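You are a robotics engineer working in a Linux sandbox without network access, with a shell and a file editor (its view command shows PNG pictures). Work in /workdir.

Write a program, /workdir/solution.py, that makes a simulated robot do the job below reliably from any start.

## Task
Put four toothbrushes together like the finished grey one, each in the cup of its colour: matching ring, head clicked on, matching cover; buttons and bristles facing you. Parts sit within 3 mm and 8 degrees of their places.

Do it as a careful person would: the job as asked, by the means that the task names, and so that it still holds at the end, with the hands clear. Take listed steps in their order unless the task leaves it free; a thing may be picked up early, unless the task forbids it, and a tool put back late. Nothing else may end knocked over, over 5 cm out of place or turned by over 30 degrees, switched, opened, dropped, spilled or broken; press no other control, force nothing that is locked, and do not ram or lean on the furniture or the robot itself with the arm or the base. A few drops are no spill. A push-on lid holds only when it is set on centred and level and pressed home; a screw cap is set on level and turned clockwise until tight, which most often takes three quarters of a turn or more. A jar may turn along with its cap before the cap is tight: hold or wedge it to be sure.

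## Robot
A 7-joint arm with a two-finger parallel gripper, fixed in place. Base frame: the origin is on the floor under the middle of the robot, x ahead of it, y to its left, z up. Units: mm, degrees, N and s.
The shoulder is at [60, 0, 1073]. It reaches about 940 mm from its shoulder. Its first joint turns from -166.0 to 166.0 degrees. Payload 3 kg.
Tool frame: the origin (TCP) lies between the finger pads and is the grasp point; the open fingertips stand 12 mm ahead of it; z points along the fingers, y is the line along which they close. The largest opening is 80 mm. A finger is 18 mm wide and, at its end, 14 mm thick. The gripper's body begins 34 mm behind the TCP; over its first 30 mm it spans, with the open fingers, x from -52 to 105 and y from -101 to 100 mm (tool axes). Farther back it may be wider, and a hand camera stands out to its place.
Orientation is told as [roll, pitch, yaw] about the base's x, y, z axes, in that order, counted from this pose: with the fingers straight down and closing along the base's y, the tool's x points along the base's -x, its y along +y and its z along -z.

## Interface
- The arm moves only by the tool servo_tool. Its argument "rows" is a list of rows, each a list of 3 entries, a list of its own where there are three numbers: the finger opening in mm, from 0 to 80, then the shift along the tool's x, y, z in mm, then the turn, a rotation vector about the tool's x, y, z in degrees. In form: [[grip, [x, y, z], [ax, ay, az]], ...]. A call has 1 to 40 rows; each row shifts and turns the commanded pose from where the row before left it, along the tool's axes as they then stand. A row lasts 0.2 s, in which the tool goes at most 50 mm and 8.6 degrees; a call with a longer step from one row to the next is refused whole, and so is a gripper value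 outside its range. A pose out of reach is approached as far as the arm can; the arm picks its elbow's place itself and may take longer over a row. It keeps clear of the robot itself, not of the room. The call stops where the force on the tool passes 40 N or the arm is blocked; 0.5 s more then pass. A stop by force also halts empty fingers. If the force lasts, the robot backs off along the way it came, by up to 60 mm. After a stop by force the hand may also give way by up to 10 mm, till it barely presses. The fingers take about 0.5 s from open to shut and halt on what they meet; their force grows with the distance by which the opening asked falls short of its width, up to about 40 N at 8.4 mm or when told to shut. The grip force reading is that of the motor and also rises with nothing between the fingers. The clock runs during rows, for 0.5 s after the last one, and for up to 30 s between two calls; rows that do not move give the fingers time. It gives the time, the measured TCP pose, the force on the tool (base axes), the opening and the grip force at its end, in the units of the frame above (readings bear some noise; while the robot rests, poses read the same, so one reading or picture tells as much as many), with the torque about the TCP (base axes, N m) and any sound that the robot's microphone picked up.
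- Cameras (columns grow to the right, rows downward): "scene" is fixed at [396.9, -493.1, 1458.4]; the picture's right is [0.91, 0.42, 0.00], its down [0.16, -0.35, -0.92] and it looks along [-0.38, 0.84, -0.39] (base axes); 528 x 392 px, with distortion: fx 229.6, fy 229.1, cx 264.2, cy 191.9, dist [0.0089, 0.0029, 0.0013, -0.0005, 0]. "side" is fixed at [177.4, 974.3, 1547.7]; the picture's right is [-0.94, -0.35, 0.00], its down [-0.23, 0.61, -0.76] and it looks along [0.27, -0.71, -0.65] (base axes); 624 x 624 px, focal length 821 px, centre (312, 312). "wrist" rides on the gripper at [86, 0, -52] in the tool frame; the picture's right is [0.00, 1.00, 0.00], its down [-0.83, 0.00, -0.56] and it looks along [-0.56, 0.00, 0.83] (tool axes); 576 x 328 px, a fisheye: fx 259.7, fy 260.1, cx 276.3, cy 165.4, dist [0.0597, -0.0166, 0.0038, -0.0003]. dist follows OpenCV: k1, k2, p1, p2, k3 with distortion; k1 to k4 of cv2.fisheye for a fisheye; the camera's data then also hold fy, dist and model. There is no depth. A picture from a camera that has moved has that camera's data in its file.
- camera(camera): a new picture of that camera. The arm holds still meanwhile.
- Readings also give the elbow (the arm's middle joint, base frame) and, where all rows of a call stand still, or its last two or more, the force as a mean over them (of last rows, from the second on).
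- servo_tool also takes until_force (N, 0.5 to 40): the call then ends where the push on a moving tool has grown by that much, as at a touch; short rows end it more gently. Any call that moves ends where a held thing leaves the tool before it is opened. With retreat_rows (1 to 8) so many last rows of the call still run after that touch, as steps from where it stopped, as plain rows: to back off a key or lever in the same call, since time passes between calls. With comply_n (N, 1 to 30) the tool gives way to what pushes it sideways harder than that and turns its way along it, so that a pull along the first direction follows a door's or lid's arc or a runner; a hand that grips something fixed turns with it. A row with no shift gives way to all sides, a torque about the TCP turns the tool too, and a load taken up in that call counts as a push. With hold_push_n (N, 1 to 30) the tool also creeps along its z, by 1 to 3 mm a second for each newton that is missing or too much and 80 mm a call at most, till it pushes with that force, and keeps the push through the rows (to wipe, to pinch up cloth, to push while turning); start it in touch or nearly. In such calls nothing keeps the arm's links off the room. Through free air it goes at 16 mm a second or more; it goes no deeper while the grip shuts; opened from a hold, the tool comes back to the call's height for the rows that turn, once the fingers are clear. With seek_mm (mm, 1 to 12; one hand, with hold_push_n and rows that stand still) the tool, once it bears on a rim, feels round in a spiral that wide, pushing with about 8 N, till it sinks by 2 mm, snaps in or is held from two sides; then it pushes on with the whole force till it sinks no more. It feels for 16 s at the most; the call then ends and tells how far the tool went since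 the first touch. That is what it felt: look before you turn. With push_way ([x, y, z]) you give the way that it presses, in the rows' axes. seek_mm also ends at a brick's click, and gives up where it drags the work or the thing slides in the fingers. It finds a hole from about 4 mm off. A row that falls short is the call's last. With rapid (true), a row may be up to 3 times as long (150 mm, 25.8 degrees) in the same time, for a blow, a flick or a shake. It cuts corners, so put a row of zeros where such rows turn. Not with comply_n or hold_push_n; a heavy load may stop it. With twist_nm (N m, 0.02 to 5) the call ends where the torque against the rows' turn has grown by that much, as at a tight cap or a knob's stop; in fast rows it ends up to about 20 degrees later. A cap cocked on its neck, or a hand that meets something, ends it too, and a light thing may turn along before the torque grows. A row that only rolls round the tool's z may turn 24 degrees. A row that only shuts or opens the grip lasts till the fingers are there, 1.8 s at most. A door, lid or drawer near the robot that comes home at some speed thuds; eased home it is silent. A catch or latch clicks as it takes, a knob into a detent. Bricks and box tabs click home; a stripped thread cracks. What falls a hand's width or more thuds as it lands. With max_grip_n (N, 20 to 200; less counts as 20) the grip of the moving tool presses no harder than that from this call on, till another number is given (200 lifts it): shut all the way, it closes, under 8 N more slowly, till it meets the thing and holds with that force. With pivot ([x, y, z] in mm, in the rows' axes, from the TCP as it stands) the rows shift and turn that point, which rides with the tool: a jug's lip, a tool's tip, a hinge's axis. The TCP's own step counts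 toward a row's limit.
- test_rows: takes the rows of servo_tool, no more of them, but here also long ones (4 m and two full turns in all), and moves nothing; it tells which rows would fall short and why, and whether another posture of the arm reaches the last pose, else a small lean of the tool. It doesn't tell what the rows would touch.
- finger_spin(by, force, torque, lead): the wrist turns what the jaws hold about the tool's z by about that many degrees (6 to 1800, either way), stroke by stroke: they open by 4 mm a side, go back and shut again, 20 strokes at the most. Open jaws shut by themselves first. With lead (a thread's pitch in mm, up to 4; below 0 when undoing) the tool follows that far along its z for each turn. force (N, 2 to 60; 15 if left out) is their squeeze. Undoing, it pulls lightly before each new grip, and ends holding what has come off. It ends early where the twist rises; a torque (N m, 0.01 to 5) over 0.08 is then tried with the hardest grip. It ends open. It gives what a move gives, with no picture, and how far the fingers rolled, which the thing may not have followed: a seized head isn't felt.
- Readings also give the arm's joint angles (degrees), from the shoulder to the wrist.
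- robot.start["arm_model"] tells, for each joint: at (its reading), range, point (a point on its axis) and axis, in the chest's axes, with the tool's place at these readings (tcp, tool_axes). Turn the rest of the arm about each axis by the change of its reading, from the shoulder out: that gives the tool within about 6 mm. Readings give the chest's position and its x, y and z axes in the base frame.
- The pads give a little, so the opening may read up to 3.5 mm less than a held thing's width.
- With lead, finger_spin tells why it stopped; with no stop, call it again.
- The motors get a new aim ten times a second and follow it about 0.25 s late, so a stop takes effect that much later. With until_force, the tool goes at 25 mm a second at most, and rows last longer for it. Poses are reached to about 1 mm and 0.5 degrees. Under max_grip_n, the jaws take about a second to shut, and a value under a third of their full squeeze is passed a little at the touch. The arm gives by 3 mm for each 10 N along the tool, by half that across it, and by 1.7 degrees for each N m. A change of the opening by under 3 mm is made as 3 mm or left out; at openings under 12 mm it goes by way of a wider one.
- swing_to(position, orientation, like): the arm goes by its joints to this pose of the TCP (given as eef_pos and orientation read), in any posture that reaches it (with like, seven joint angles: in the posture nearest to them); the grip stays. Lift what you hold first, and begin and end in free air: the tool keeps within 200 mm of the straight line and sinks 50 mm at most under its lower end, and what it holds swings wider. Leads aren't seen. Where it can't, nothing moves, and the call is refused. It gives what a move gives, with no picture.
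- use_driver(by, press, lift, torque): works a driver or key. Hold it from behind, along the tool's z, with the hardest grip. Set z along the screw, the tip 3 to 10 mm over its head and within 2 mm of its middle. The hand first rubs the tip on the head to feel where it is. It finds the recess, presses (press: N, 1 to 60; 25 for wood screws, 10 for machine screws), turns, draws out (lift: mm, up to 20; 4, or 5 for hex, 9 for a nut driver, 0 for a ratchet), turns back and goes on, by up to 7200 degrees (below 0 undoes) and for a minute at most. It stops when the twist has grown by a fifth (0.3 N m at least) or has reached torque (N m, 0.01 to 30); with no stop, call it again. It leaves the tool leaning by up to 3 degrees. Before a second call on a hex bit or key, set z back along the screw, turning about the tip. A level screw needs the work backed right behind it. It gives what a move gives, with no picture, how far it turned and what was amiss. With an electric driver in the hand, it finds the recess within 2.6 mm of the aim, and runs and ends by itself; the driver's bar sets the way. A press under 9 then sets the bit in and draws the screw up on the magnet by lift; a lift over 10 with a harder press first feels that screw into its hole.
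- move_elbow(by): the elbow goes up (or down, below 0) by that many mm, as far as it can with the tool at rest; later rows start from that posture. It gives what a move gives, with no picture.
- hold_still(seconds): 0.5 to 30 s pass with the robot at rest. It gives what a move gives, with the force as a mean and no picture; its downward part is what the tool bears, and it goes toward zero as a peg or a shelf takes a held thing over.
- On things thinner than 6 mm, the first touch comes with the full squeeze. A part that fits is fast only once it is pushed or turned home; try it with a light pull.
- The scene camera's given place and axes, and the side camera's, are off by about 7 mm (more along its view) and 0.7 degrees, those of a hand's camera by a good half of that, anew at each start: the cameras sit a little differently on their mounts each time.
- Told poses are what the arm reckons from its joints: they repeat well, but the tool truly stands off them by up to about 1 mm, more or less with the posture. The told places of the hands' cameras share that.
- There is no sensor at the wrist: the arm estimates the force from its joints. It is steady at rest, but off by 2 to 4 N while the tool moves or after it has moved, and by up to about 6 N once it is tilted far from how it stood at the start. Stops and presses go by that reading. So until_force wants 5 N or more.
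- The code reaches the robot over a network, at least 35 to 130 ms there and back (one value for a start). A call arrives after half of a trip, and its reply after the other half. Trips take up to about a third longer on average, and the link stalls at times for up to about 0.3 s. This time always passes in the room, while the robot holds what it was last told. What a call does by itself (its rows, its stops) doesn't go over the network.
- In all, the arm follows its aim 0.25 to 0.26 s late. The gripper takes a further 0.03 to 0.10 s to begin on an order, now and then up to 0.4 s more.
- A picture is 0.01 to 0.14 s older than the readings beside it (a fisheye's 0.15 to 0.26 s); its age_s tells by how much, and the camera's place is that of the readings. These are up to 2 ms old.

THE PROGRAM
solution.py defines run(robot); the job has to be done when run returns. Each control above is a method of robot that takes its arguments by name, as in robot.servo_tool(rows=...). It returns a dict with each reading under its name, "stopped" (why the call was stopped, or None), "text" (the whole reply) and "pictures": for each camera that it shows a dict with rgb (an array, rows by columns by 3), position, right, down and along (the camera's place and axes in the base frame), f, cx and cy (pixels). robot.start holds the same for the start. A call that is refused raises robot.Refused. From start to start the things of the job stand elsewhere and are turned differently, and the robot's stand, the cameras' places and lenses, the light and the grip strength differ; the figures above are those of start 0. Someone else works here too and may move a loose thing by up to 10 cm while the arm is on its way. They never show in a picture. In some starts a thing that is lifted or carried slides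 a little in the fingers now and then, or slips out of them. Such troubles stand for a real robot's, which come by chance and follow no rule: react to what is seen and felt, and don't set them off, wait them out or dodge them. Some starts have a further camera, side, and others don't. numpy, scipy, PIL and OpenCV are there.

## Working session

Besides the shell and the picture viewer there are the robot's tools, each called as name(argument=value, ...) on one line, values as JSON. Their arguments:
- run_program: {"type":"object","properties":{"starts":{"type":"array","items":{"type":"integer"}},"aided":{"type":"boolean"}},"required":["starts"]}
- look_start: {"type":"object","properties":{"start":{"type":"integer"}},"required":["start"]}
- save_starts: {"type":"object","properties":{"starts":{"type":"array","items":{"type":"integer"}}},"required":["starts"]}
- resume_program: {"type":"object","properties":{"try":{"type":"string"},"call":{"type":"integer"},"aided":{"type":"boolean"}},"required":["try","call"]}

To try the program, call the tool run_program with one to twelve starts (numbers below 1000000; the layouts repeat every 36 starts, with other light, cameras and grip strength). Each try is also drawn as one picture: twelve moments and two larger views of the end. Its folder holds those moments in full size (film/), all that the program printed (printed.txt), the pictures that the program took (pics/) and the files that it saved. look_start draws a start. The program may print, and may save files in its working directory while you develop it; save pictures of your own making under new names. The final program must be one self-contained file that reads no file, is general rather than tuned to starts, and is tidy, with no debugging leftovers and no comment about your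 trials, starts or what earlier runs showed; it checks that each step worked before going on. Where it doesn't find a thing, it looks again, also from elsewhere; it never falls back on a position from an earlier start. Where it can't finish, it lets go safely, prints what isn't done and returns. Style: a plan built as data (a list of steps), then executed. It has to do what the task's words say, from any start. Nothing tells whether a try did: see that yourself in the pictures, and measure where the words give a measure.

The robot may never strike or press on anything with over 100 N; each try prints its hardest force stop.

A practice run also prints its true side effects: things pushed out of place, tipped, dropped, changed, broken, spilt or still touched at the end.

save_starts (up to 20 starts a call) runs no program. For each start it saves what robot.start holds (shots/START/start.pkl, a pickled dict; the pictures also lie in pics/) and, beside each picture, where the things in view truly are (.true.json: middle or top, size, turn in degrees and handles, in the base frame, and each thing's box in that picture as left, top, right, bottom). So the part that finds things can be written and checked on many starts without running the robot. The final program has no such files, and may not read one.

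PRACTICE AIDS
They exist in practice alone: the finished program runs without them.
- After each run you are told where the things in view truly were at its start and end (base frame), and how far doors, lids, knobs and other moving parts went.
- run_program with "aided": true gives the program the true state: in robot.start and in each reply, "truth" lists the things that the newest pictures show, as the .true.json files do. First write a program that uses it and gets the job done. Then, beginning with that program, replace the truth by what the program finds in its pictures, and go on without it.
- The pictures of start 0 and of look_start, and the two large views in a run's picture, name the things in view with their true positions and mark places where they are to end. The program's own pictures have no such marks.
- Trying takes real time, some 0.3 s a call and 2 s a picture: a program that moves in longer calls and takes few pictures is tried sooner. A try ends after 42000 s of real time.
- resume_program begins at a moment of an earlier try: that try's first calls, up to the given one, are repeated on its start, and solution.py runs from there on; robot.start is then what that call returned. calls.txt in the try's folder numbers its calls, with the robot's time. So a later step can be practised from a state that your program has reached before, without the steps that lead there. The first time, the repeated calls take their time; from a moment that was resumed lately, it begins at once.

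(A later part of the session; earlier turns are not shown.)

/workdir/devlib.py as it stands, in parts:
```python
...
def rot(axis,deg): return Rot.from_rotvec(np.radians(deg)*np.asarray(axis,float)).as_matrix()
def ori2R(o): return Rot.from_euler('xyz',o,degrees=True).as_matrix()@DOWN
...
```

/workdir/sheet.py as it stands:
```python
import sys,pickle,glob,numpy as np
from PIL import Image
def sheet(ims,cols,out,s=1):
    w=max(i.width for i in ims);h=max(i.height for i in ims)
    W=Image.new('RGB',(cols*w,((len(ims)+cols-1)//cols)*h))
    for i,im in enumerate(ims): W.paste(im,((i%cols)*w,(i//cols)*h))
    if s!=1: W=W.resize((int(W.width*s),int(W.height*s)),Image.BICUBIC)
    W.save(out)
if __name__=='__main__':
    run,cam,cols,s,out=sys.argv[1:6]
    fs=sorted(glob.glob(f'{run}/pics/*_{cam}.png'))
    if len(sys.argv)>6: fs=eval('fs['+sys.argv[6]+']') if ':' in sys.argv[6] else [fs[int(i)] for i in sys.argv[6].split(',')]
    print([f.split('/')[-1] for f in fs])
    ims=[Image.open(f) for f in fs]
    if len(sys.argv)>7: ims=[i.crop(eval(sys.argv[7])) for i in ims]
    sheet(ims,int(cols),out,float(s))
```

View /workdir/v/a.png

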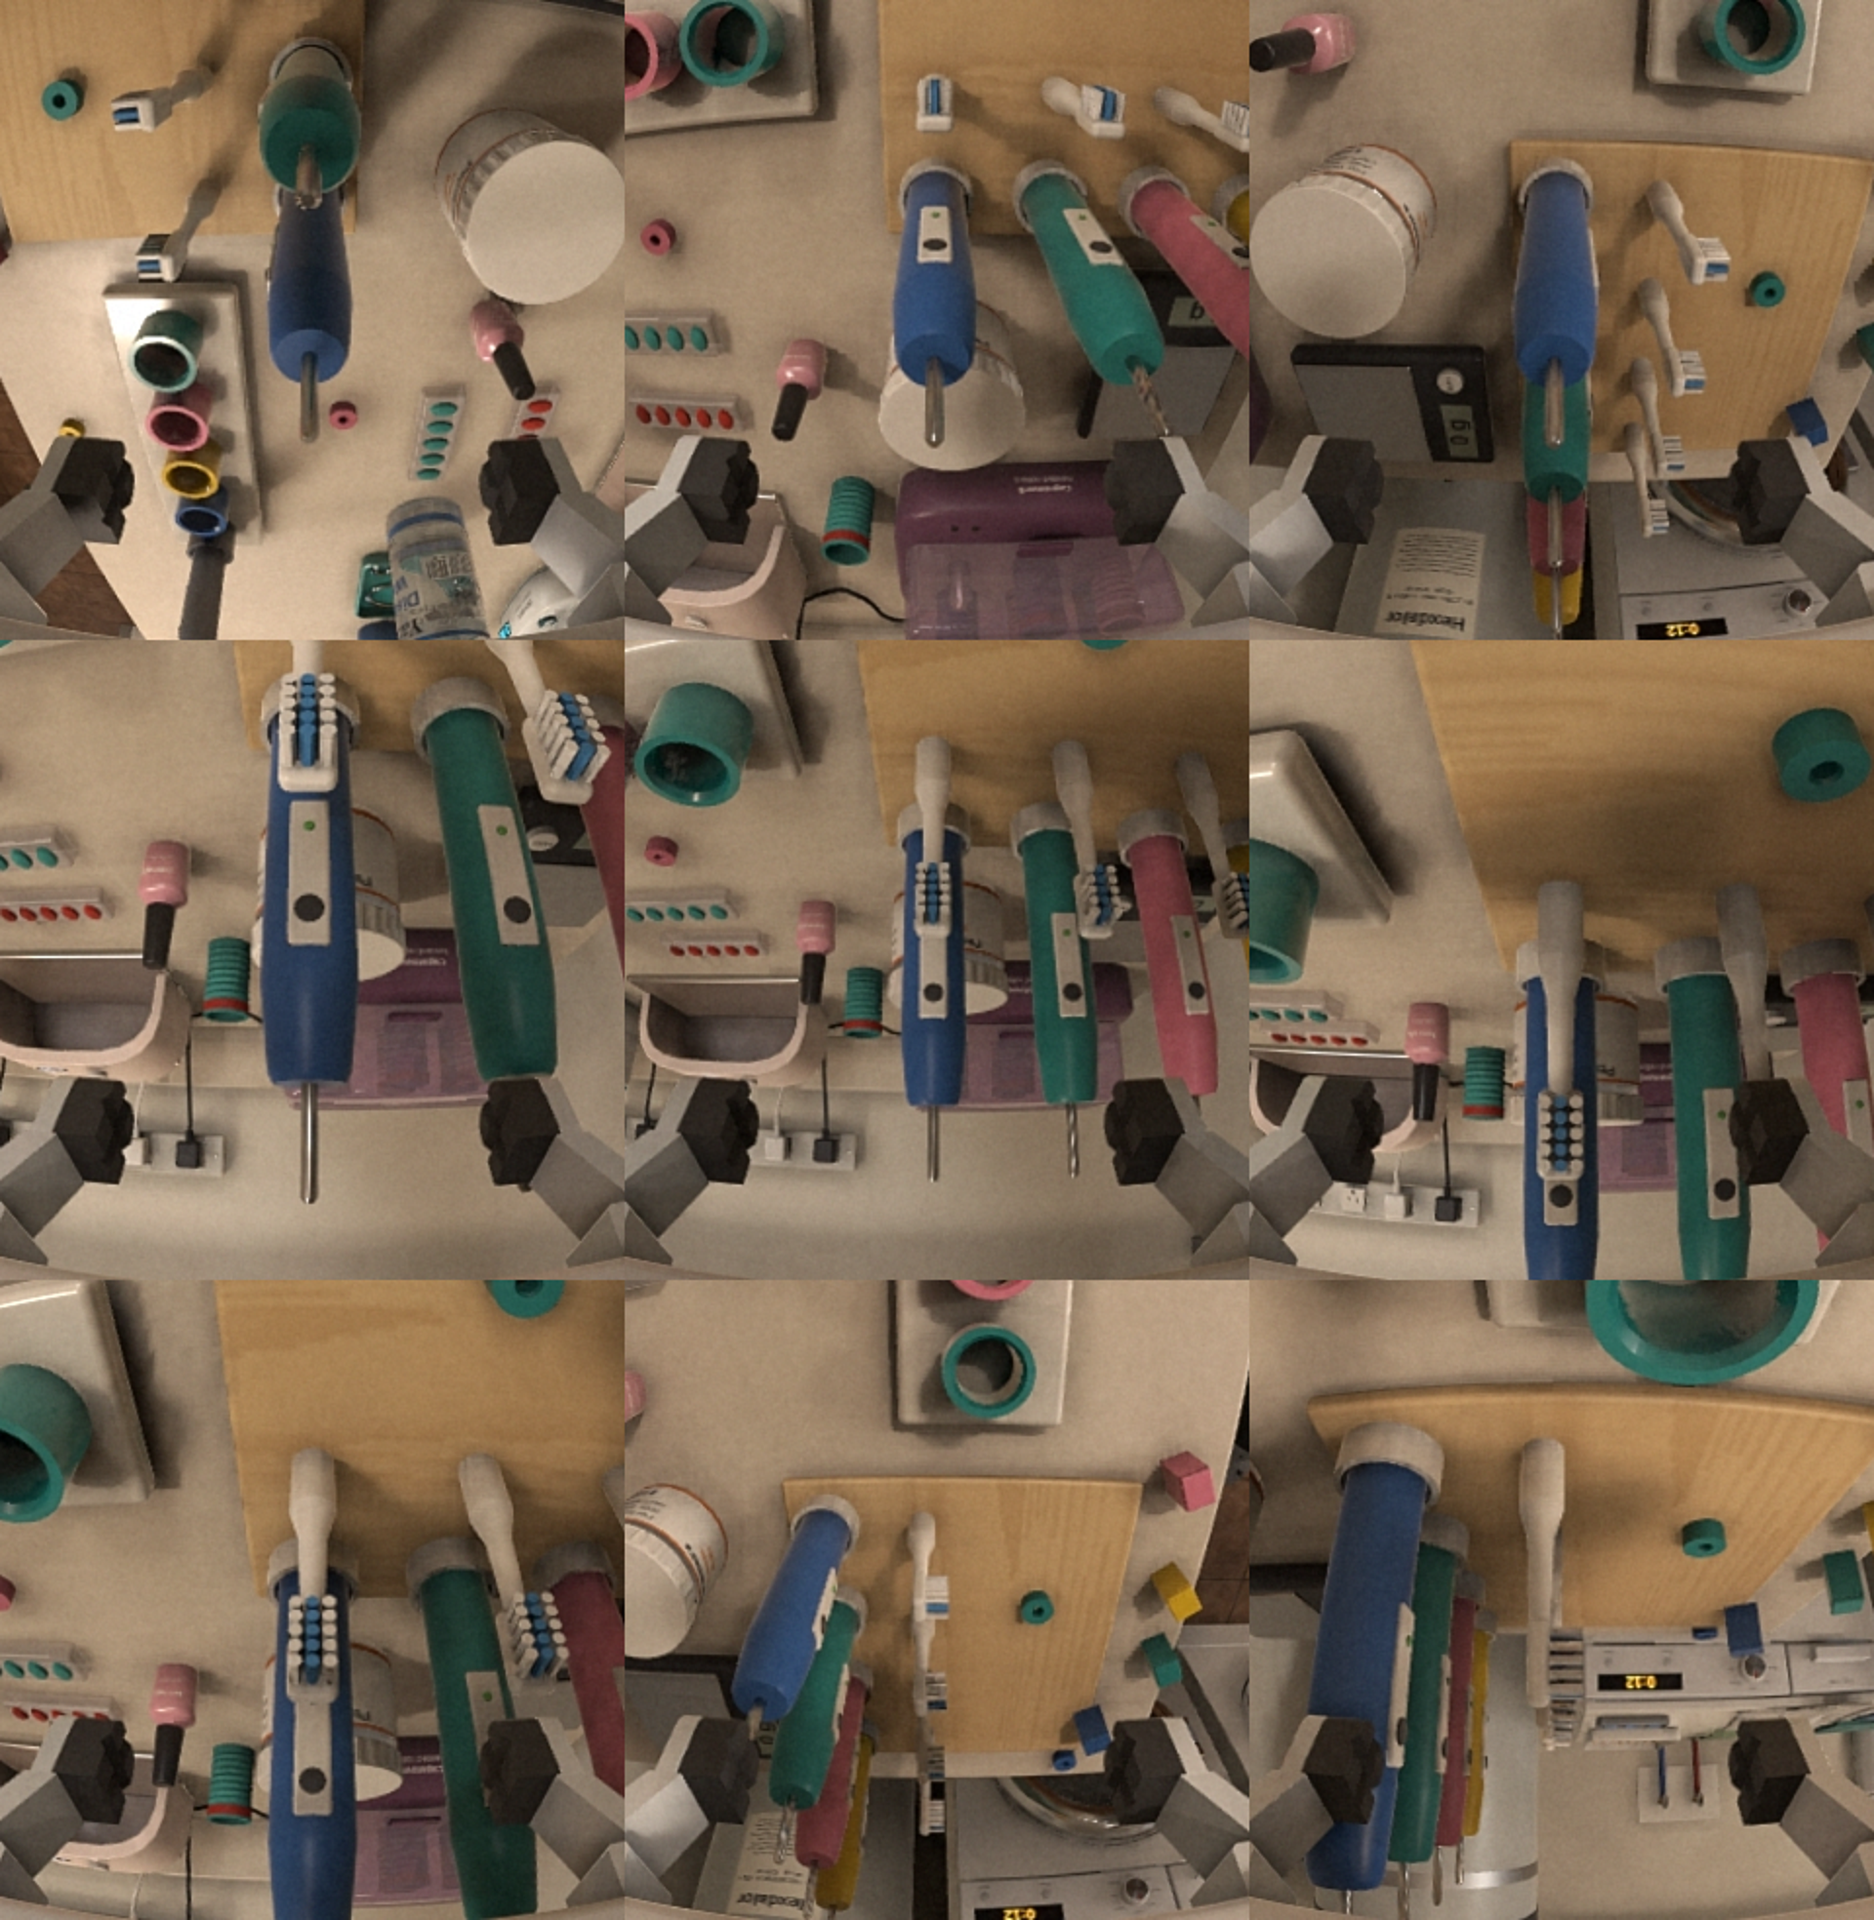

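View /workdir/v/b.png

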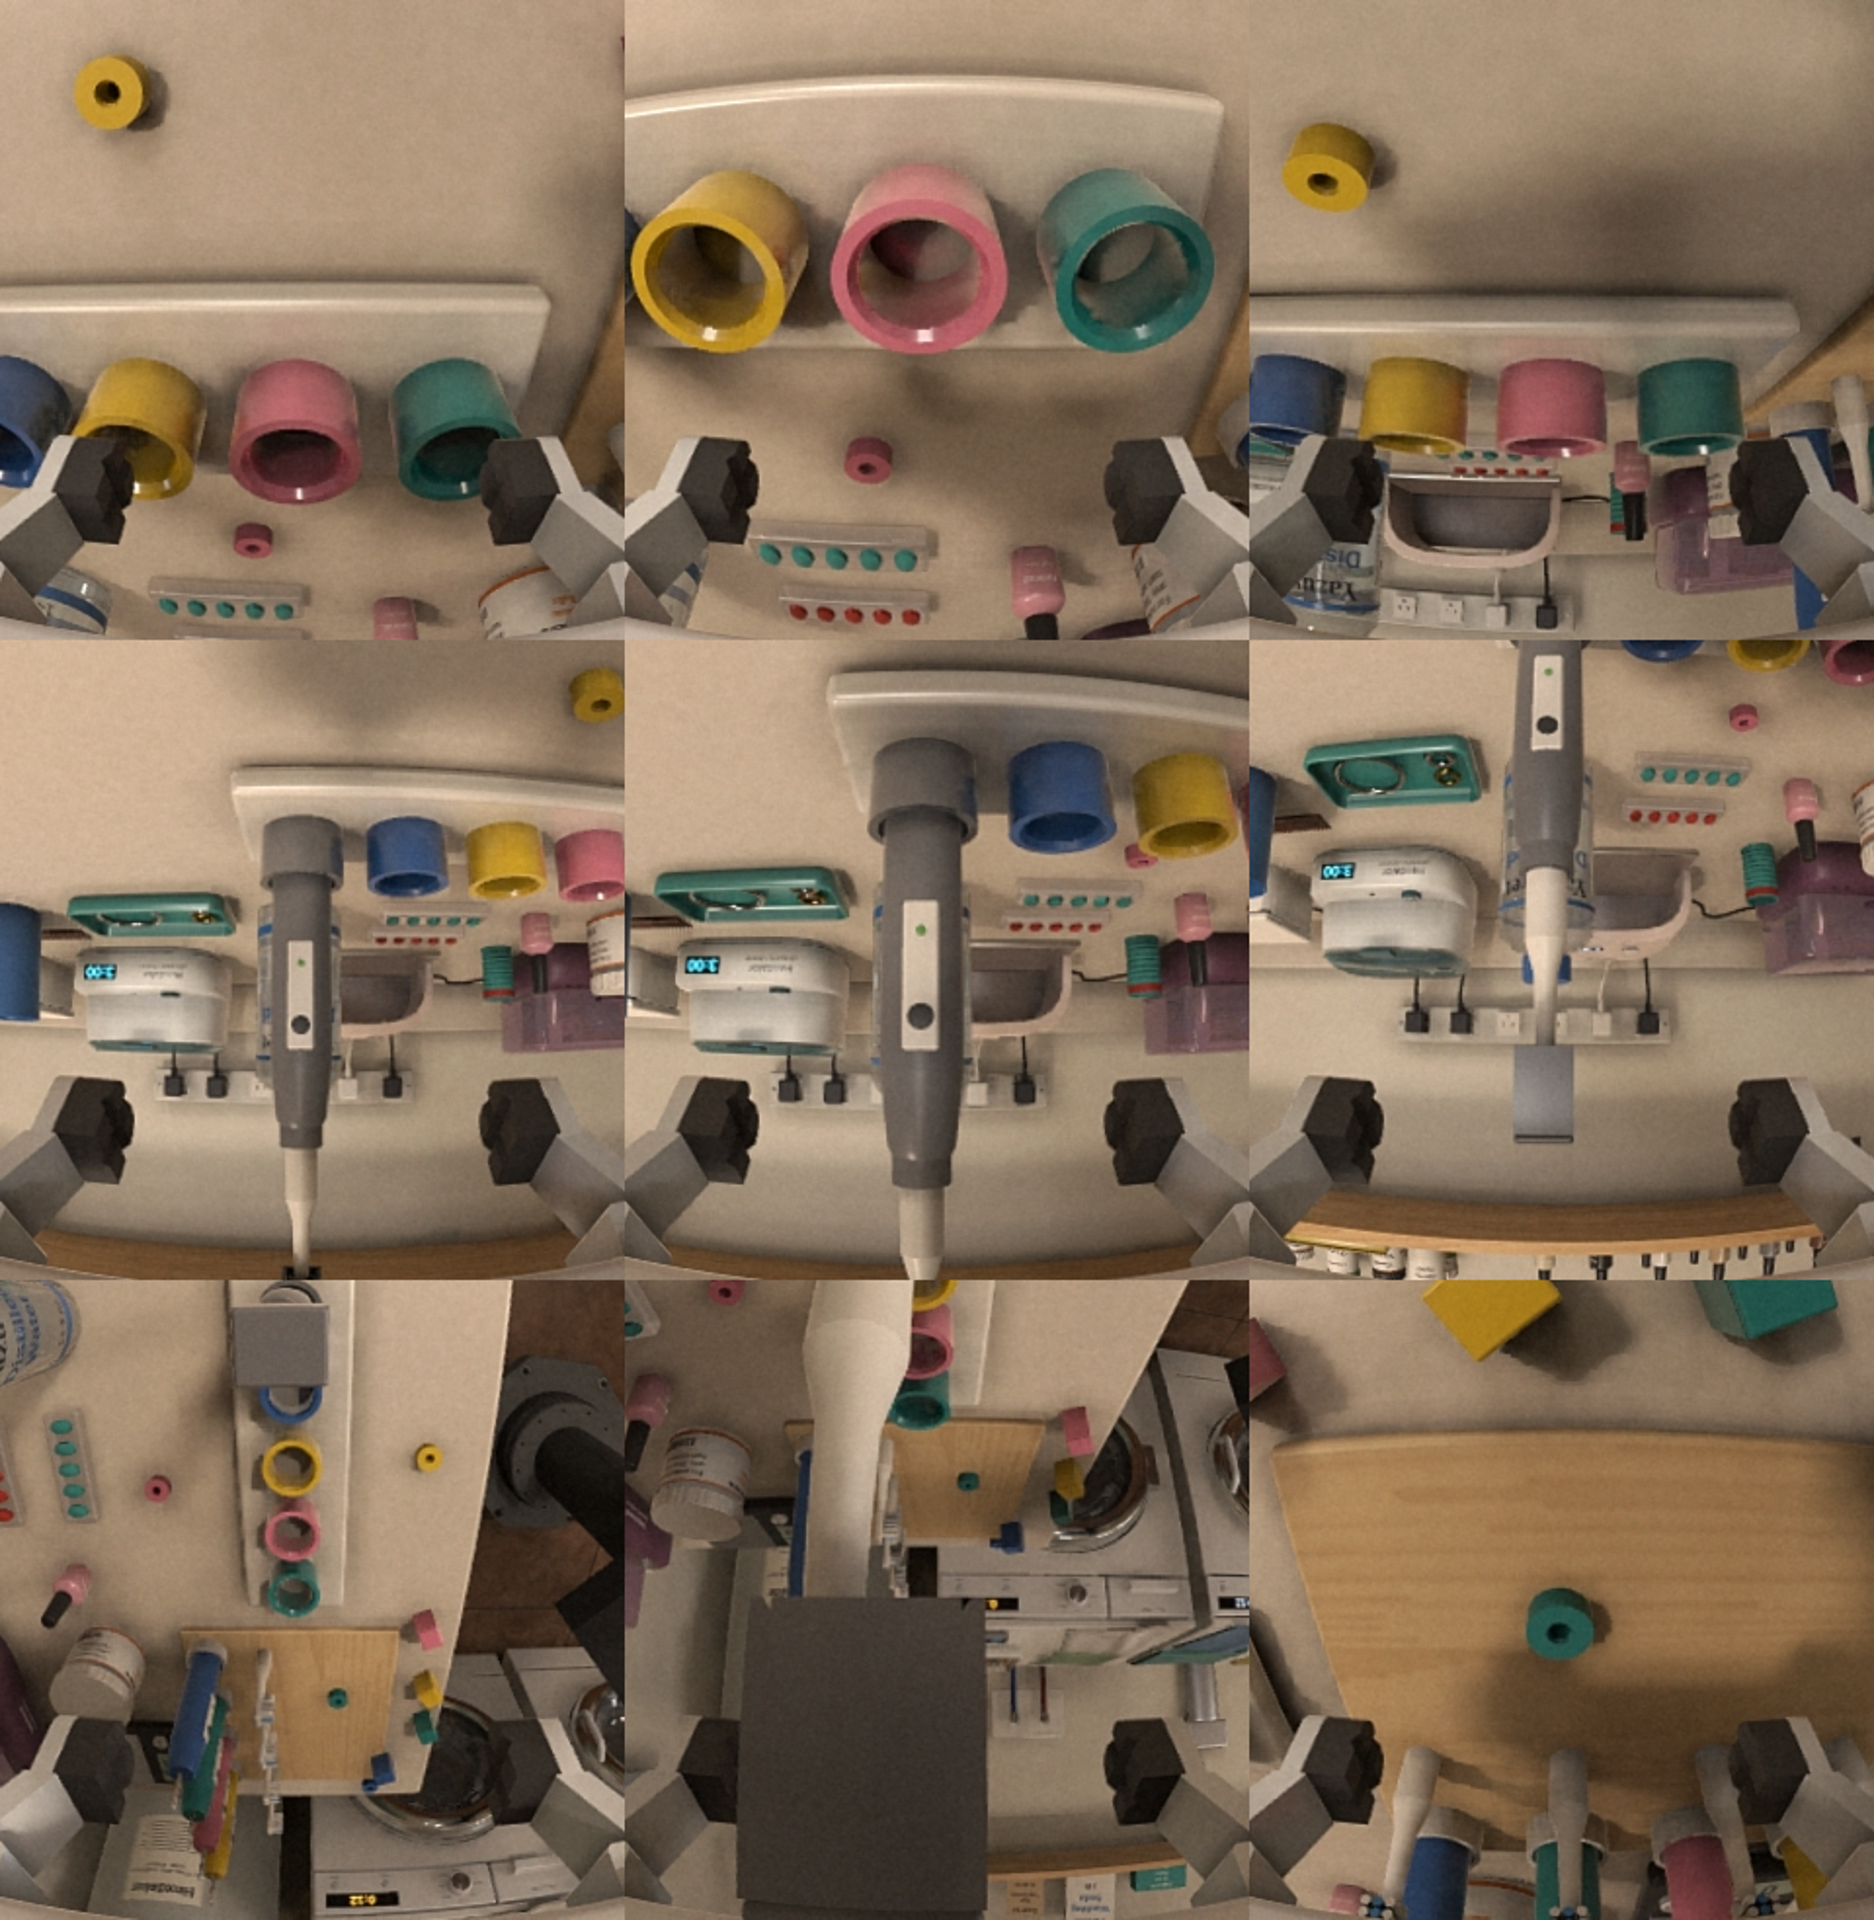

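```bash
cd /workdir; cat > vis0.py <<'E'
import numpy as np,pickle,glob,cv2
from scipy.spatial.transform import Rotation as Rot
from scipy.optimize import least_squares
from devlib import *
class Cam:
    def __init__(s,d,m=np.zeros(9)):
        s.d=d; s.rgb=d['rgb']; R=np.c_[d['right'],d['down'],d['along']]; u,_,v=np.linalg.svd(R); s.R0=u@v; s.p0=np.array(d['position']); s.set(m)
    def set(s,m):
        d=s.d; s.R=s.R0@Rot.from_rotvec(m[3:6],degrees=True).as_matrix(); s.p=s.p0+s.R0@m[:3]
        s.f=np.array([d['f'],d.get('fy',d['f'])])*(1+m[6]/100); s.c=np.array([d['cx'],d['cy']])+m[7:9]; s.k=d.get('dist'); s.fish=d.get('model')=='fisheye'; return s
    def proj(s,P):
        q=(np.asarray(P,float)-s.p)@s.R
        if not s.fish: return q[...,:2]/q[...,2:]*s.f+s.c
        r=np.hypot(q[...,0],q[...,1])+1e-12; t=np.arctan2(r,q[...,2]); k=s.k; t2=t*t
        return q[...,:2]*(t*(1+t2*(k[0]+t2*(k[1]+t2*(k[2]+t2*k[3]))))/r)[...,None]*s.f+s.c
    def ray(s,px):
        x=(np.asarray(px,float)-s.c)/s.f; r=np.linalg.norm(x,axis=-1)+1e-12; t=r.copy(); k=s.k
        for i in range(8): t2=t*t; t=r/(1+t2*(k[0]+t2*(k[1]+t2*(k[2]+t2*k[3]))))
        return np.concatenate([x*(np.sin(t)/r)[...,None],np.cos(t)[...,None]],-1)@s.R.T
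    def ortho(s,o,a,b,w,h,k):
        i,j=np.meshgrid(np.arange(int(w*k))/k,np.arange(int(h*k))/k)
        px=s.proj(np.array(o)+i[...,None]*np.array(a)+j[...,None]*np.array(b)).astype(np.float32)
        return cv2.remap(s.rgb,px[...,0],px[...,1],cv2.INTER_CUBIC)
def load(run,cam='wrist'):
    return [d for d in (pickle.load(open(f,'rb')) for f in sorted(glob.glob(run+'/snap*.pkl'))) if d['cam']==cam]
def epi(a,b,pa,pb):
    ra,rb=a.ray(pa),b.ray(pb); t=b.p-a.p
    na=np.cross(t,ra); nb=np.cross(t,rb)
    return (na*rb).sum(-1)/np.sqrt((na**2).sum(-1)+(nb**2).sum(-1))*260
def match(cams):
    sift=cv2.SIFT_create(contrastThreshold=0.02,enable_precise_upscale=True); F=[]
    for c in cams:
        m=np.full(c.rgb.shape[:2],255,np.uint8); m[215:,:200]=0; m[215:,350:]=0; m[310:]=0; m[:,:25]=0;m[:,530:]=0
        k,de=sift.detectAndCompute(cv2.cvtColor(c.rgb,cv2.COLOR_RGB2GRAY),m); F.append((np.array([x.pt for x in k]),de))
    M=[]
    for i in range(len(cams)):
        for j in range(i):
            if np.linalg.norm(cams[i].p-cams[j].p)<20: continue
            mm=[a for a,b in cv2.BFMatcher().knnMatch(F[i][1],F[j][1],k=2) if a.distance<0.75*b.distance]
            if len(mm)<5: continue
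            pa=F[i][0][[a.queryIdx for a in mm]];pb=F[j][0][[a.trainIdx for a in mm]]
            ok=np.abs(epi(cams[i],cams[j],pa,pb))<8
            if ok.sum()>10: M.append((i,j,pa[ok],pb[ok]))
    return M
def calib(cams,M,n=6):
    def res(x):
        m=np.r_[x,np.zeros(9-n)]
        for c in cams: c.set(m)
        return np.concatenate([epi(cams[i],cams[j],a,b) for i,j,a,b in M])
    r=least_squares(res,np.zeros(n),loss='soft_l1',f_scale=0.3);r=least_squares(res,r.x,loss='cauchy',f_scale=0.3)
    e=res(r.x); print(np.round(r.x,3),len(e),'mad',np.median(np.abs(e))*1.48)
    return np.r_[r.x,np.zeros(9-n)]
E
python3 - <<'E'
from vis0 import *
D=load('runs/006_start3')
for i in range(0,20,2):
    a,b=[cv2.cvtColor(D[i+k]['rgb'],cv2.COLOR_RGB2GRAY)[20:200,100:450].astype(np.float32) for k in (0,1)]
    print(np.round(cv2.phaseCorrelate(a,b)[0],2),np.round(D[i]['position']-D[i+1]['position'],2),D[i]['age_s'])
for sel in (D[1:20:2],D[0:20:2],D[20:],D[1:20:2]+D[20:]):
    cams=[Cam(d) for d in sel]; M=match(cams); m=calib(cams,M); m=calib(cams,M,9)
np.save('m3.npy',m)
E
```

```text
[0.55 0.17] [0.4 0.3 0. ] 0.164
[ 0.41 -0.1 ] [ 0.5 -0.5  0. ] 0.161
[ 0.58 -0.53] [ 0.9 -0.3 -0.3] 0.171
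[0.49 0.15] [ 0.4  0.  -0.2] 0.183
[ 0.37 -0.03] [ 0.2  0.4 -0.1] 0.166
[0.44 0.17] [-0.2  0.8  0.2] 0.165
[-0.1  -0.73] [-0.3  0.   0.3] 0.167
[-0.01 -0.43] [-0.2  0.1 -0.1] 0.185
[-0.58 -0.04] [-0.2  0.4  0.2] 0.16
[-0.13 -0.5 ] [-0.4  0.7  0.1] 0.172
[ 2.01  -9.636 17.207 -0.125  0.298 -0.05 ] 846 mad 0.6375584562488575
[ 1.682  2.161  0.162 -0.378  0.223 -0.076  0.42  -0.574  2.011] 846 mad 0.6479990647316051
[ 1.84700e+00 -7.09410e+01  1.05715e+02 -9.90000e-02  3.52000e-01
 -1.60000e-02] 844 mad 0.7827787333997972
[ 1.8390e+00 -7.8914e+01  1.1820e+02  8.1000e-02  1.2400e-01 -2.0000e-02
 -4.3300e-01 -1.0450e+00 -1.3150e+00] 844 mad 0.776735101479713
[ 2.065  2.841 -2.549 -0.273  0.286 -0.025] 1110 mad 0.9946964122145443
[ 2.015  1.499 -2.136  0.522  0.145 -0.021 -0.2   -0.602 -4.809] 1110 mad 0.983036415300218
[ 1.659  3.572 -2.056 -0.13   0.355 -0.102] 3268 mad 0.8486766380481906
[ 1.372  3.675 -2.598 -0.117  0.127 -0.094  0.123 -1.196 -0.033] 3268 mad 0.8472909878603742
```

```bash
cd /workdir; python3 - <<'E'
from vis0 import *
np.set_printoptions(suppress=True,linewidth=150)
D=load('runs/006_start3')
sel=D[1:20:2]+D[20:]
cams=[Cam(d) for d in sel]; M=match(cams)
N=len(cams)
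import scipy.sparse as sp
def res(x):
    m=x[:9]; dd=x[9:].reshape(N,6)
    for c,e in zip(cams,dd): c.set(m+np.r_[e,0,0,0])
    e=np.concatenate([epi(cams[i],cams[j],a,b) for i,j,a,b in M])
    return np.r_[np.sign(e)*np.sqrt(np.log1p((e/0.4)**2)),(dd/[.5,.5,.5,.1,.1,.1]).ravel()]
n=sum(len(m[2]) for m in M); S=sp.lil_matrix((n+6*N,9+6*N)); S[:n,:9]=1;k=0
for i,j,a,b in M:
    S[k:k+len(a),9+6*i:15+6*i]=1;S[k:k+len(a),9+6*j:15+6*j]=1;k+=len(a)
S[n:,9:]=sp.eye(6*N)
r=least_squares(res,np.r_[np.load('m3.npy'),np.zeros(6*N)],jac_sparsity=S,x_scale='jac',max_nfev=60)
res(r.x); e=np.concatenate([epi(cams[i],cams[j],a,b) for i,j,a,b in M]); print(np.median(abs(e))*1.48, r.x[:9].round(2))
print(r.x[9:].reshape(N,6).round(2)[:16], r.x[9:].reshape(N,6).std(0))
E
```

```text
0.665073357518352 [ 1.75  5.65 -6.24 -0.32  0.42 -0.11  0.64  0.35  1.12]
[[ 0.08 -0.24 -0.4  -0.    0.02 -0.06]
 [-0.09  0.06  0.22 -0.01  0.02 -0.03]
 [ 0.27  0.06 -0.25 -0.    0.09 -0.01]
 [ 0.01  0.4   0.05 -0.02  0.05  0.03]
 [ 0.05 -0.31 -0.02  0.03 -0.   -0.04]
 [ 0.19  0.09  0.01  0.03  0.02  0.03]
 [-0.19 -0.17  0.23 -0.01 -0.07  0.04]
 [ 0.18  0.19 -0.36  0.09  0.   -0.  ]
 [ 0.33 -0.14  0.12  0.01 -0.01  0.01]
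 [-0.34  0.36  0.01  0.05  0.    0.03]
 [-0.47 -0.19  0.18 -0.04 -0.02  0.04]
 [ 0.17 -0.16  0.18  0.05 -0.04 -0.01]
 [-0.1   0.01 -0.13  0.05 -0.03 -0.01]
 [-0.08 -0.33 -0.1  -0.03  0.   -0.01]
 [ 0.38 -0.19 -0.05 -0.03  0.02  0.01]
 [ 0.1  -0.53  0.44  0.08 -0.04 -0.02]] [0.28396915 0.29815421 0.25123917 0.05343873 0.04489678 0.04395052]
```

```bash
cd /workdir; python3 - <<'E'
from vis0 import *
from PIL import Image
D=load('runs/006_start3'); E=load('runs/004_start3')
med=np.median([d['rgb'] for d in D],0).astype(np.uint8)
rows=[med[205:328,120:430]]+[E[i]['rgb'][205:328,120:430] for i in (7,8)]
im=np.vstack(rows); im=(255*(im/255.)**0.6).astype(np.uint8)
Image.fromarray(cv2.resize(im,None,fx=4,fy=4,interpolation=cv2.INTER_CUBIC)).save('v/a.png')
E
python3 sheet.py runs/006_start3 wrist 4 3.5 v/b.png -7: "(226,130,326,280)"
```

```text
['109_wrist.png', '113_wrist.png', '116_wrist.png', '118_wrist.png', '120_wrist.png', '123_wrist.png', '125_wrist.png']
```

View /workdir/v/a.png

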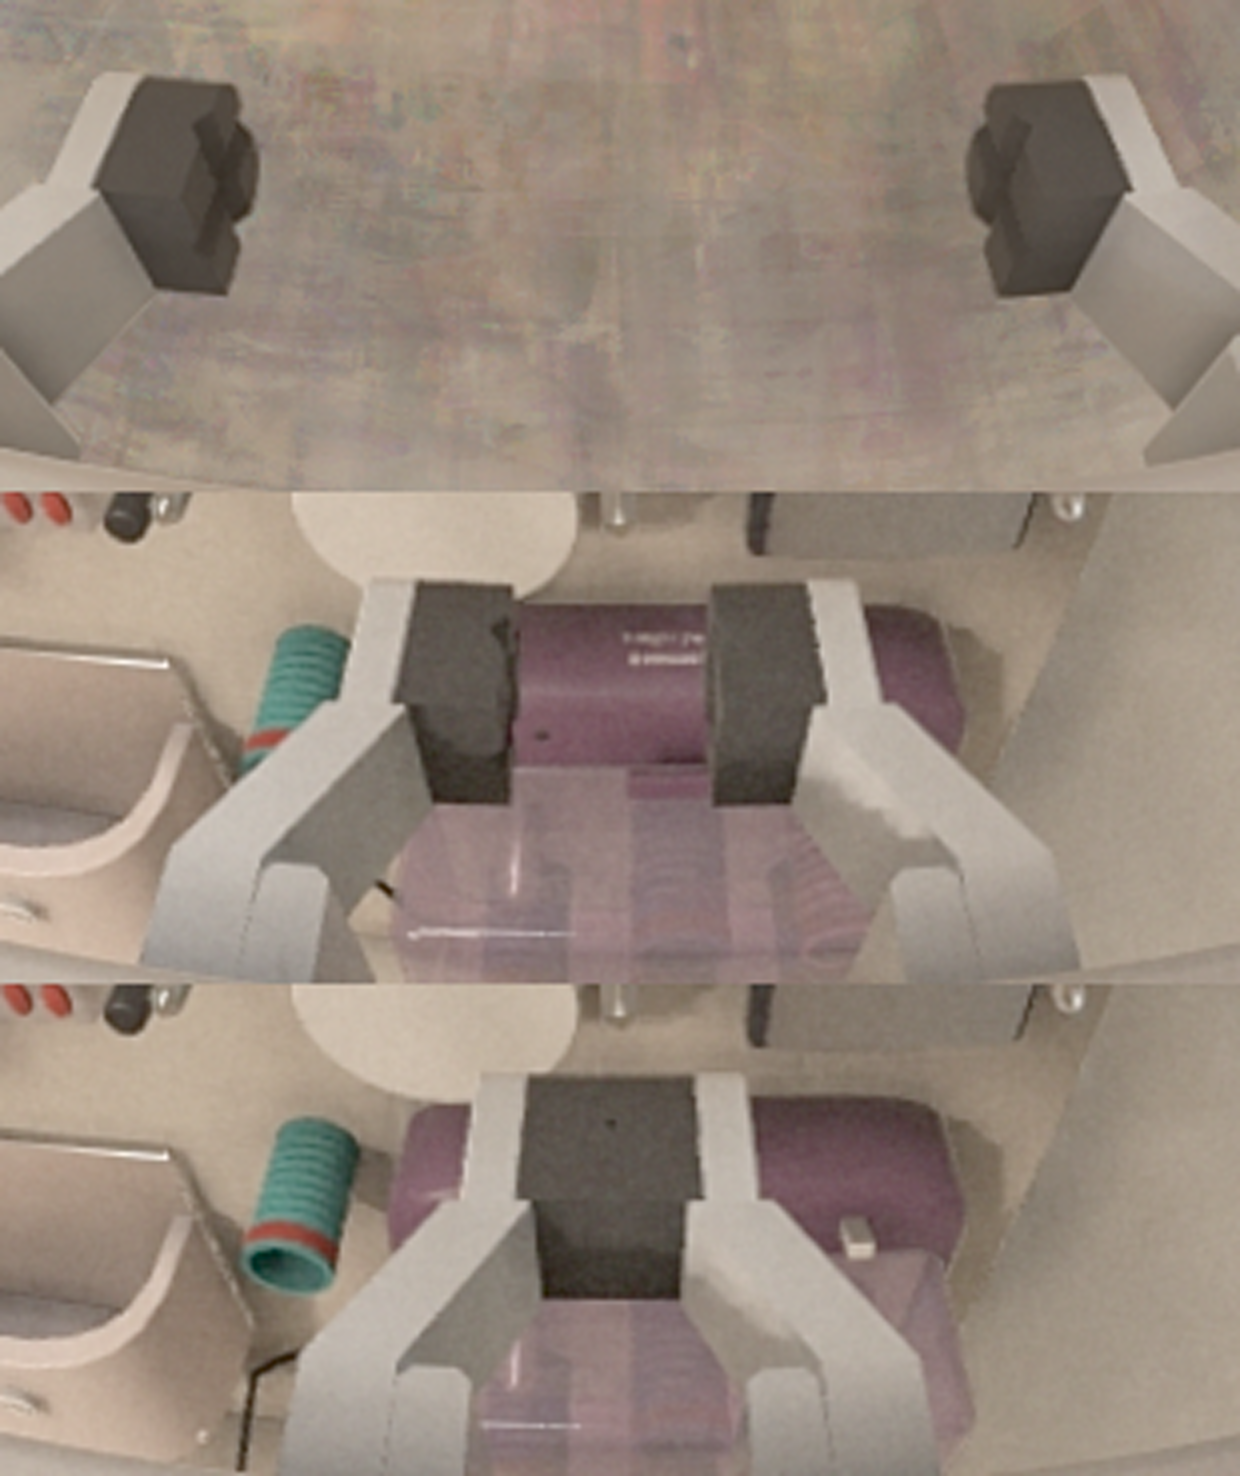

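View /workdir/v/b.png

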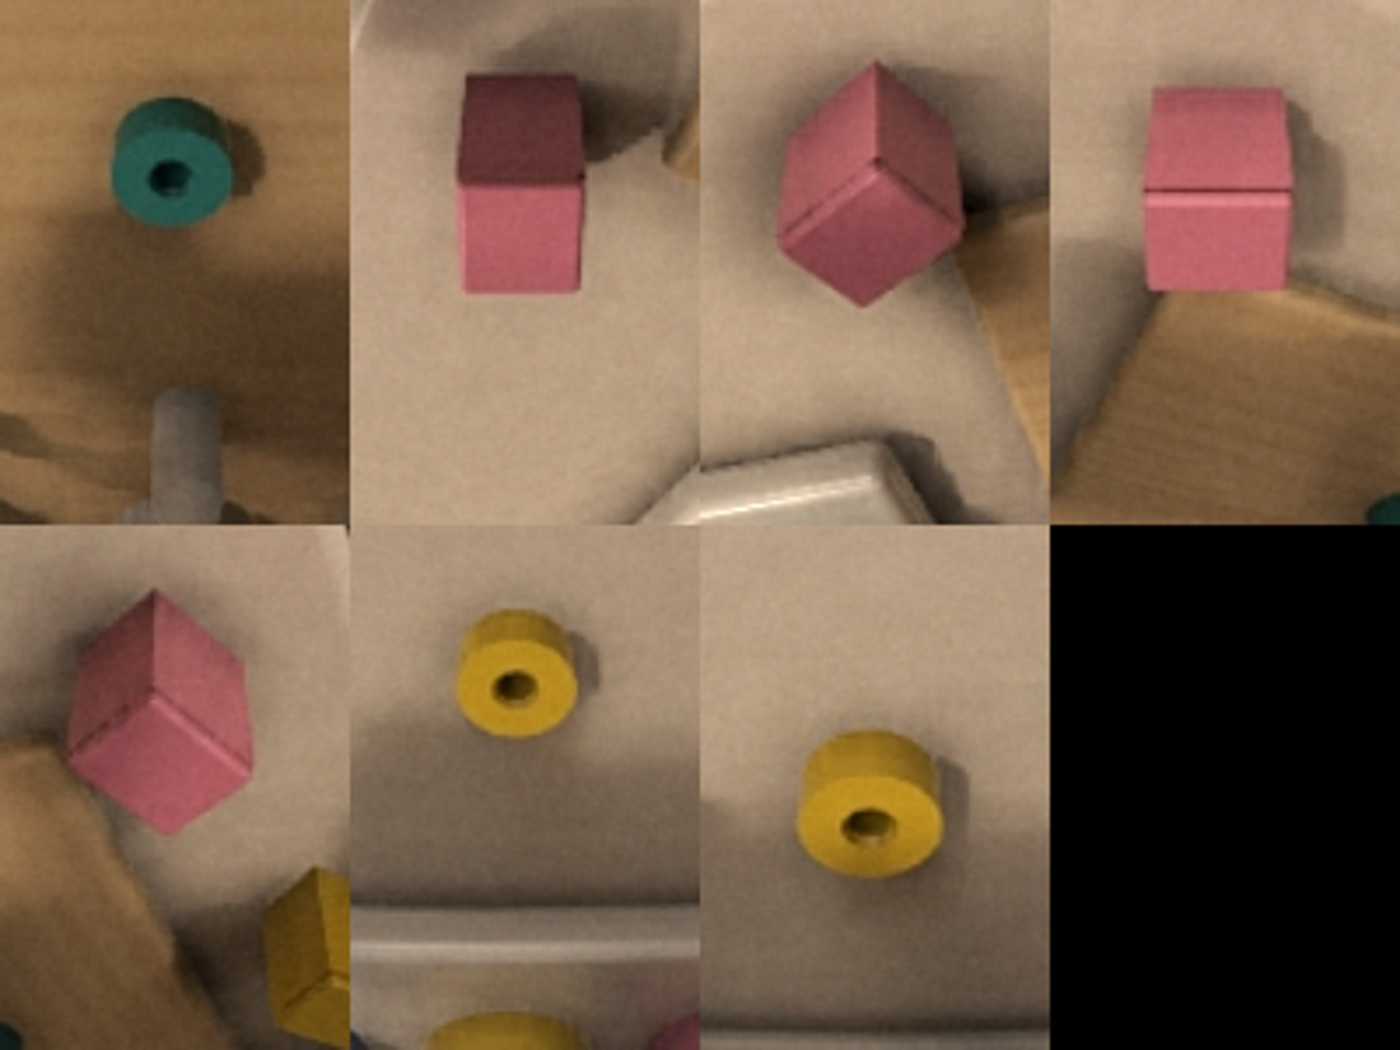

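```bash
cd /workdir; cat > fit0.py <<'E'
from vis0 import *
def unit(v): return v/np.linalg.norm(v,axis=-1,keepdims=True)
def lathe(prof,n=48):
    a=np.arange(n)*2*np.pi/n
    return np.concatenate([np.c_[r*np.cos(a),r*np.sin(a),np.full(n,z)] for r,z in prof])
def box(lo,hi): return np.array([[x,y,z] for x in (lo[0],hi[0]) for y in (lo[1],hi[1]) for z in (lo[2],hi[2])],float)
def outline(view,cloud,step=2.0):
    d=cloud-view.p; c=unit(d.mean(0)); a=unit(np.cross(c,view.R[:,1])); b=np.cross(c,a)
    g=np.c_[d@a,d@b]/(d@c)[:,None]
    idx=cv2.convexHull((g*1000).astype(np.float32),returnPoints=False)[:,0]
    loop=cloud[np.r_[idx,idx[0]]]; px=view.proj(loop)
    ln=np.linalg.norm(np.diff(px,axis=0),axis=1)+1e-9; cum=np.r_[0,np.cumsum(ln)]
    s=np.arange(step/2,cum[-1],step); k=np.searchsorted(cum,s)-1; t=(s-cum[k])/ln[k]
    seg=loop[k+1]-loop[k]; P=loop[k]+t[:,None]*seg; q=view.proj(P); tn=unit(view.proj(P+0.01*unit(seg))-q)
    n=np.c_[tn[:,1],-tn[:,0]]
    if ((q-q.mean(0))*n).sum()<0: n=-n
    return P,q,n
def sample(img,px): 
    px=px.astype(np.float32); return cv2.remap(img,px[...,0],px[...,1],cv2.INTER_LINEAR,borderMode=cv2.BORDER_REPLICATE)
WHITE=np.array([185,163,138.])
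def member(rgb,white=WHITE):
    l=np.log(rgb/white*160+6); a=l[...,0]-l[...,1]; b=l[...,2]-l[...,1]
    r=lambda x,lo,hi:np.clip((x-lo)/(hi-lo),0,1)
    return dict(yellow=r(-b,.5,.9)*r(a,.6,.4), pink=r(a,.15,.35)*r(b,-.02,.1), teal=r(-a,.2,.5)*r(b,.35,.2), blue=r(b,.2,.45)*r(-a,.1,.3))
def edges(view,q,n,col,L=3):
    t=np.arange(-L-4,L+4.01,.5); pr=sample(view.rgb.astype(np.float32),q[:,None]+t[None,:,None]*n[:,None])
    m=member(pr)[col]
    J=np.arange(8,len(t)-8); ins=sum(m[:,J-k] for k in range(1,7))/6; out=sum(m[:,J+k] for k in range(1,7))/6
    sc=ins-out; j=J[sc.argmax(1)]; w=sc.max(1); I=np.arange(len(q))[:,None]
    for it in range(2):
        win=pr[I,j[:,None]+np.arange(-5,6)]; ci=win[:,:2].mean(1); co=win[:,-2:].mean(1); dc=ci-co
        al=np.clip(((win-co[:,None])*dc[:,None]).sum(-1)/((dc*dc).sum(-1)[:,None]+1e-6),-.2,1.2)
        off=t[j]+(al[:,1:-1].sum(1)-4.5)*.5
        j=np.clip(np.round((off-t[0])*2).astype(int),5,len(t)-6)
    ok=(w>.5)&(q[:,0]>30)&(q[:,0]<525)&(q[:,1]>6)&(q[:,1]<305)&~((q[:,1]>215)&(abs(q[:,0]-276)>85))
    return off,ok
def grad(view,P,q,n): return np.stack([((view.proj(P+e*.01)-q)*n).sum(1)*100 for e in np.eye(3)],1)
E
cat > cal0.py <<'E'
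from fit0 import *
np.set_printoptions(suppress=True,linewidth=150)
D=load('runs/006_start3'); sel=D[1:20:2]+D[20:]
cams=[Cam(d) for d in sel]
ring=lambda x:lathe([(x[3],0),(x[3],x[4])])+x[:3]
cover=lambda x:box([-x[4]/2,-x[5]/2,0],[x[4]/2,x[5]/2,x[6]])@rot([0,0,1],x[3]).T+x[:3]
objs=[['teal',ring,[401,421,868,9.5,9]],['pink',ring,[652,371,860,9.5,9]],['yellow',ring,[526,211,860,9.5,9]],['blue',ring,[258,500,860,9.5,9]],
['teal',cover,[306,385,860,72,18,21,29]],['pink',cover,[407,307,860,-110,18,21,29]],['yellow',cover,[349,350,860,-98,18,21,29]],['blue',cover,[292,454,868,160,18,21,29]]]
for o in objs:o[2]=np.array(o[2]+[0],float)
m=np.r_[1.7,3.5,-2,-.13,.35,-.1,0,0,0]; N=len(cams); dv=np.zeros((N,6))
for it in range(12):
    nm=9; no=sum(len(o[2]) for o in objs); A=[];B=[]
    for vi,c in enumerate(cams):
        c.set(m+np.r_[dv[vi],0,0,0]); k=nm
        for col,f,x in objs:
            cl=f(x); k0=k; k+=len(x)
            if unit(cl.mean(0)-c.p)@c.R[:,2]<.5: continue
            P,q,n=outline(c,cl); off,ok=edges(c,q,n,col)
            if ok.mean()<.6: continue
            g=grad(c,P,q,n); J=np.zeros((len(q),nm+no+6*N))
            J[:,:3]=-g@c.R0; J[:,3:6]=-np.cross(P-c.p,g)@c.R0*np.pi/180; J[:,6]=((q-c.c)*n).sum(1)/100; J[:,7:9]=n
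            J[:,nm+no+6*vi:nm+no+6*vi+6]=J[:,:6]
            near=np.linalg.norm(P[:,None]-cl[None],axis=2).argmin(1)
            J[:,k0:k0+3]=g
            for a in range(3,len(x)-1):
                y=x.copy();y[a]+=.01; J[:,k0+a]=(((f(y)-cl)*100)[near]*g).sum(1)
            if f is cover: J[:,k0+3]=np.cross(P-x[:3],g)[:,2]*np.pi/180
            J[:,k-1]=1
            A.append(J[ok]);B.append(off[ok]-x[-1])
    A=np.vstack(A);B=np.concatenate(B); w=1/(1+(B/(1 if it<3 else .4))**2)/.5**2
    pri=np.r_[np.full(3,1/25),np.full(3,1),np.full(3,1e6 if it<9 else .1),np.full(no,1e-4),np.tile([1e6]*6 if it<6 else [11,11,11,400,400,400],N)]
    cur=np.r_[m,np.zeros(no),dv.ravel()]
    dx=np.linalg.solve(A.T@(A*w[:,None])+np.diag(pri),A.T@(B*w)-pri*cur)
    m+=dx[:9];k=9
    for o in objs:o[2]+=dx[k:k+len(o[2])];k+=len(o[2])
    dv+=dx[k:].reshape(N,6)
    if it%3==2:
        print(it,len(B),np.median(abs(B))*1.48,m.round(2),dv.std(0).round(3))
        if it==8:
            np.save('m3.npy',m)
            for o in objs: print(o[0],o[2].round(2))
T=np.array([np.r_[ori2R(d['ori']).T@(c.p0-d['p']),Rot.from_matrix(ori2R(d['ori']).T@c.R0).as_rotvec()] for d,c in ((d,Cam(d)) for d in D)])
print(T.mean(0),T.std(0),np.median(T,0))
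E
python3 cal0.py
```

```text
2 5030 0.5634616631591738 [ 1.43  5.08 -4.5  -0.2   0.42 -0.1  -0.   -0.    0.  ] [0. 0. 0. 0. 0. 0.]
5 5070 0.49518435223067264 [ 1.54  5.09 -4.49 -0.2   0.4  -0.08 -0.   -0.    0.  ] [0. 0. 0. 0. 0. 0.]
8 5100 0.3247324388937666 [ 1.67  5.29 -4.8  -0.2   0.35 -0.08  0.   -0.   -0.  ] [0.279 0.206 0.161 0.027 0.032 0.036]
teal [401.79 420.9  868.18   9.48   9.22  -0.16]
pink [652.66 371.83 861.09   9.72   8.84  -0.16]
yellow [526.69 211.55 860.15   9.41   9.63  -0.23]
blue [258.49 500.69 859.17  10.09   8.81  -0.48]
teal [306.38 385.34 859.62  72.25  17.68  20.71  28.79  -0.25]
pink [ 408.08  307.23  860.06 -109.75   17.53   20.93   28.66   -0.27]
yellow [349.64 350.31 859.79 -98.02  17.16  20.53  28.85  -0.15]
blue [292.63 454.68 867.14 159.7   18.95  21.63  29.6   -0.71]
11 5186 0.30709946103321756 [ 1.42  5.12 -4.98 -0.02 -0.07 -0.13  0.02 -2.15 -1.02] [0.31  0.24  0.184 0.029 0.033 0.031]
[ 87.23997824  -0.71244017 -52.60210535  -0.46746002  -0.46873582   1.51986803] [0.21986569 0.36577536 0.20874987 0.00115014 0.00127563 0.00200287] [ 87.2932346   -0.72470942 -52.59917608  -0.46735413  -0.46881132   1.51951834]
```

```bash
cd /workdir; cat > orth.py <<'E'
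from fit0 import *
from PIL import Image
U=np.array([1,-1,0])/2**.5;V=np.array([1,1,0])/2**.5;Z=np.array([0,0,1.])
def grid(c,o,a,b,x0,x1,y0,y1,k=8,gam=.75,st=5):
    im=c.ortho(o+x0*a+y1*b,a,-b,x1-x0,y1-y0,k); im=(255*(im/255.)**gam).astype(np.uint8).copy()
    for x in range(int(np.ceil(x0/st))*st,int(x1),st):
        for y in range(int(np.ceil(y0/st))*st,int(y1),st):
            cv2.circle(im,(int((x-x0)*k),int((y1-y)*k)),1,(255,0,0),-1)
        if x%(2*st)==0: cv2.putText(im,str(x),(int((x-x0)*k)-10,12),0,.4,(0,0,0))
    for y in range(int(np.ceil(y0/10))*10,int(y1),10): cv2.putText(im,str(y),(0,int((y1-y)*k)+4),0,.4,(0,0,0))
    return im
def hs(ims,out):
    h=max(i.shape[0] for i in ims); Image.fromarray(np.hstack([np.pad(i,((0,h-i.shape[0]),(0,4),(0,0))) for i in ims])).save(out)
E
python3 - <<'E'
from orth import *
D=load('runs/006_start3'); m=np.load('m3.npy'); C=[Cam(d,m) for d in D]
O=np.array([404,587,0.]);P=lambda u,v,z:O+u*U+v*V+z*Z
hs([grid(C[25],P(168,0,0),U,Z,-20,20,860,1040,7),grid(C[30],P(168,0,0),V,Z,-20,20,860,1040,7),grid(C[27],P(168,-51,0),U,Z,-15,15,860,960,12),grid(C[30],P(168,-52,0),V,Z,-15,15,860,960,12),
 grid(C[37],P(453,-80,0),U,Z,-25,25,855,1040,7),grid(C[38],P(453,-80,0),U,Z,-15,15,990,1120,9)],'v/a.png')
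E
```

```text
(no output)
```

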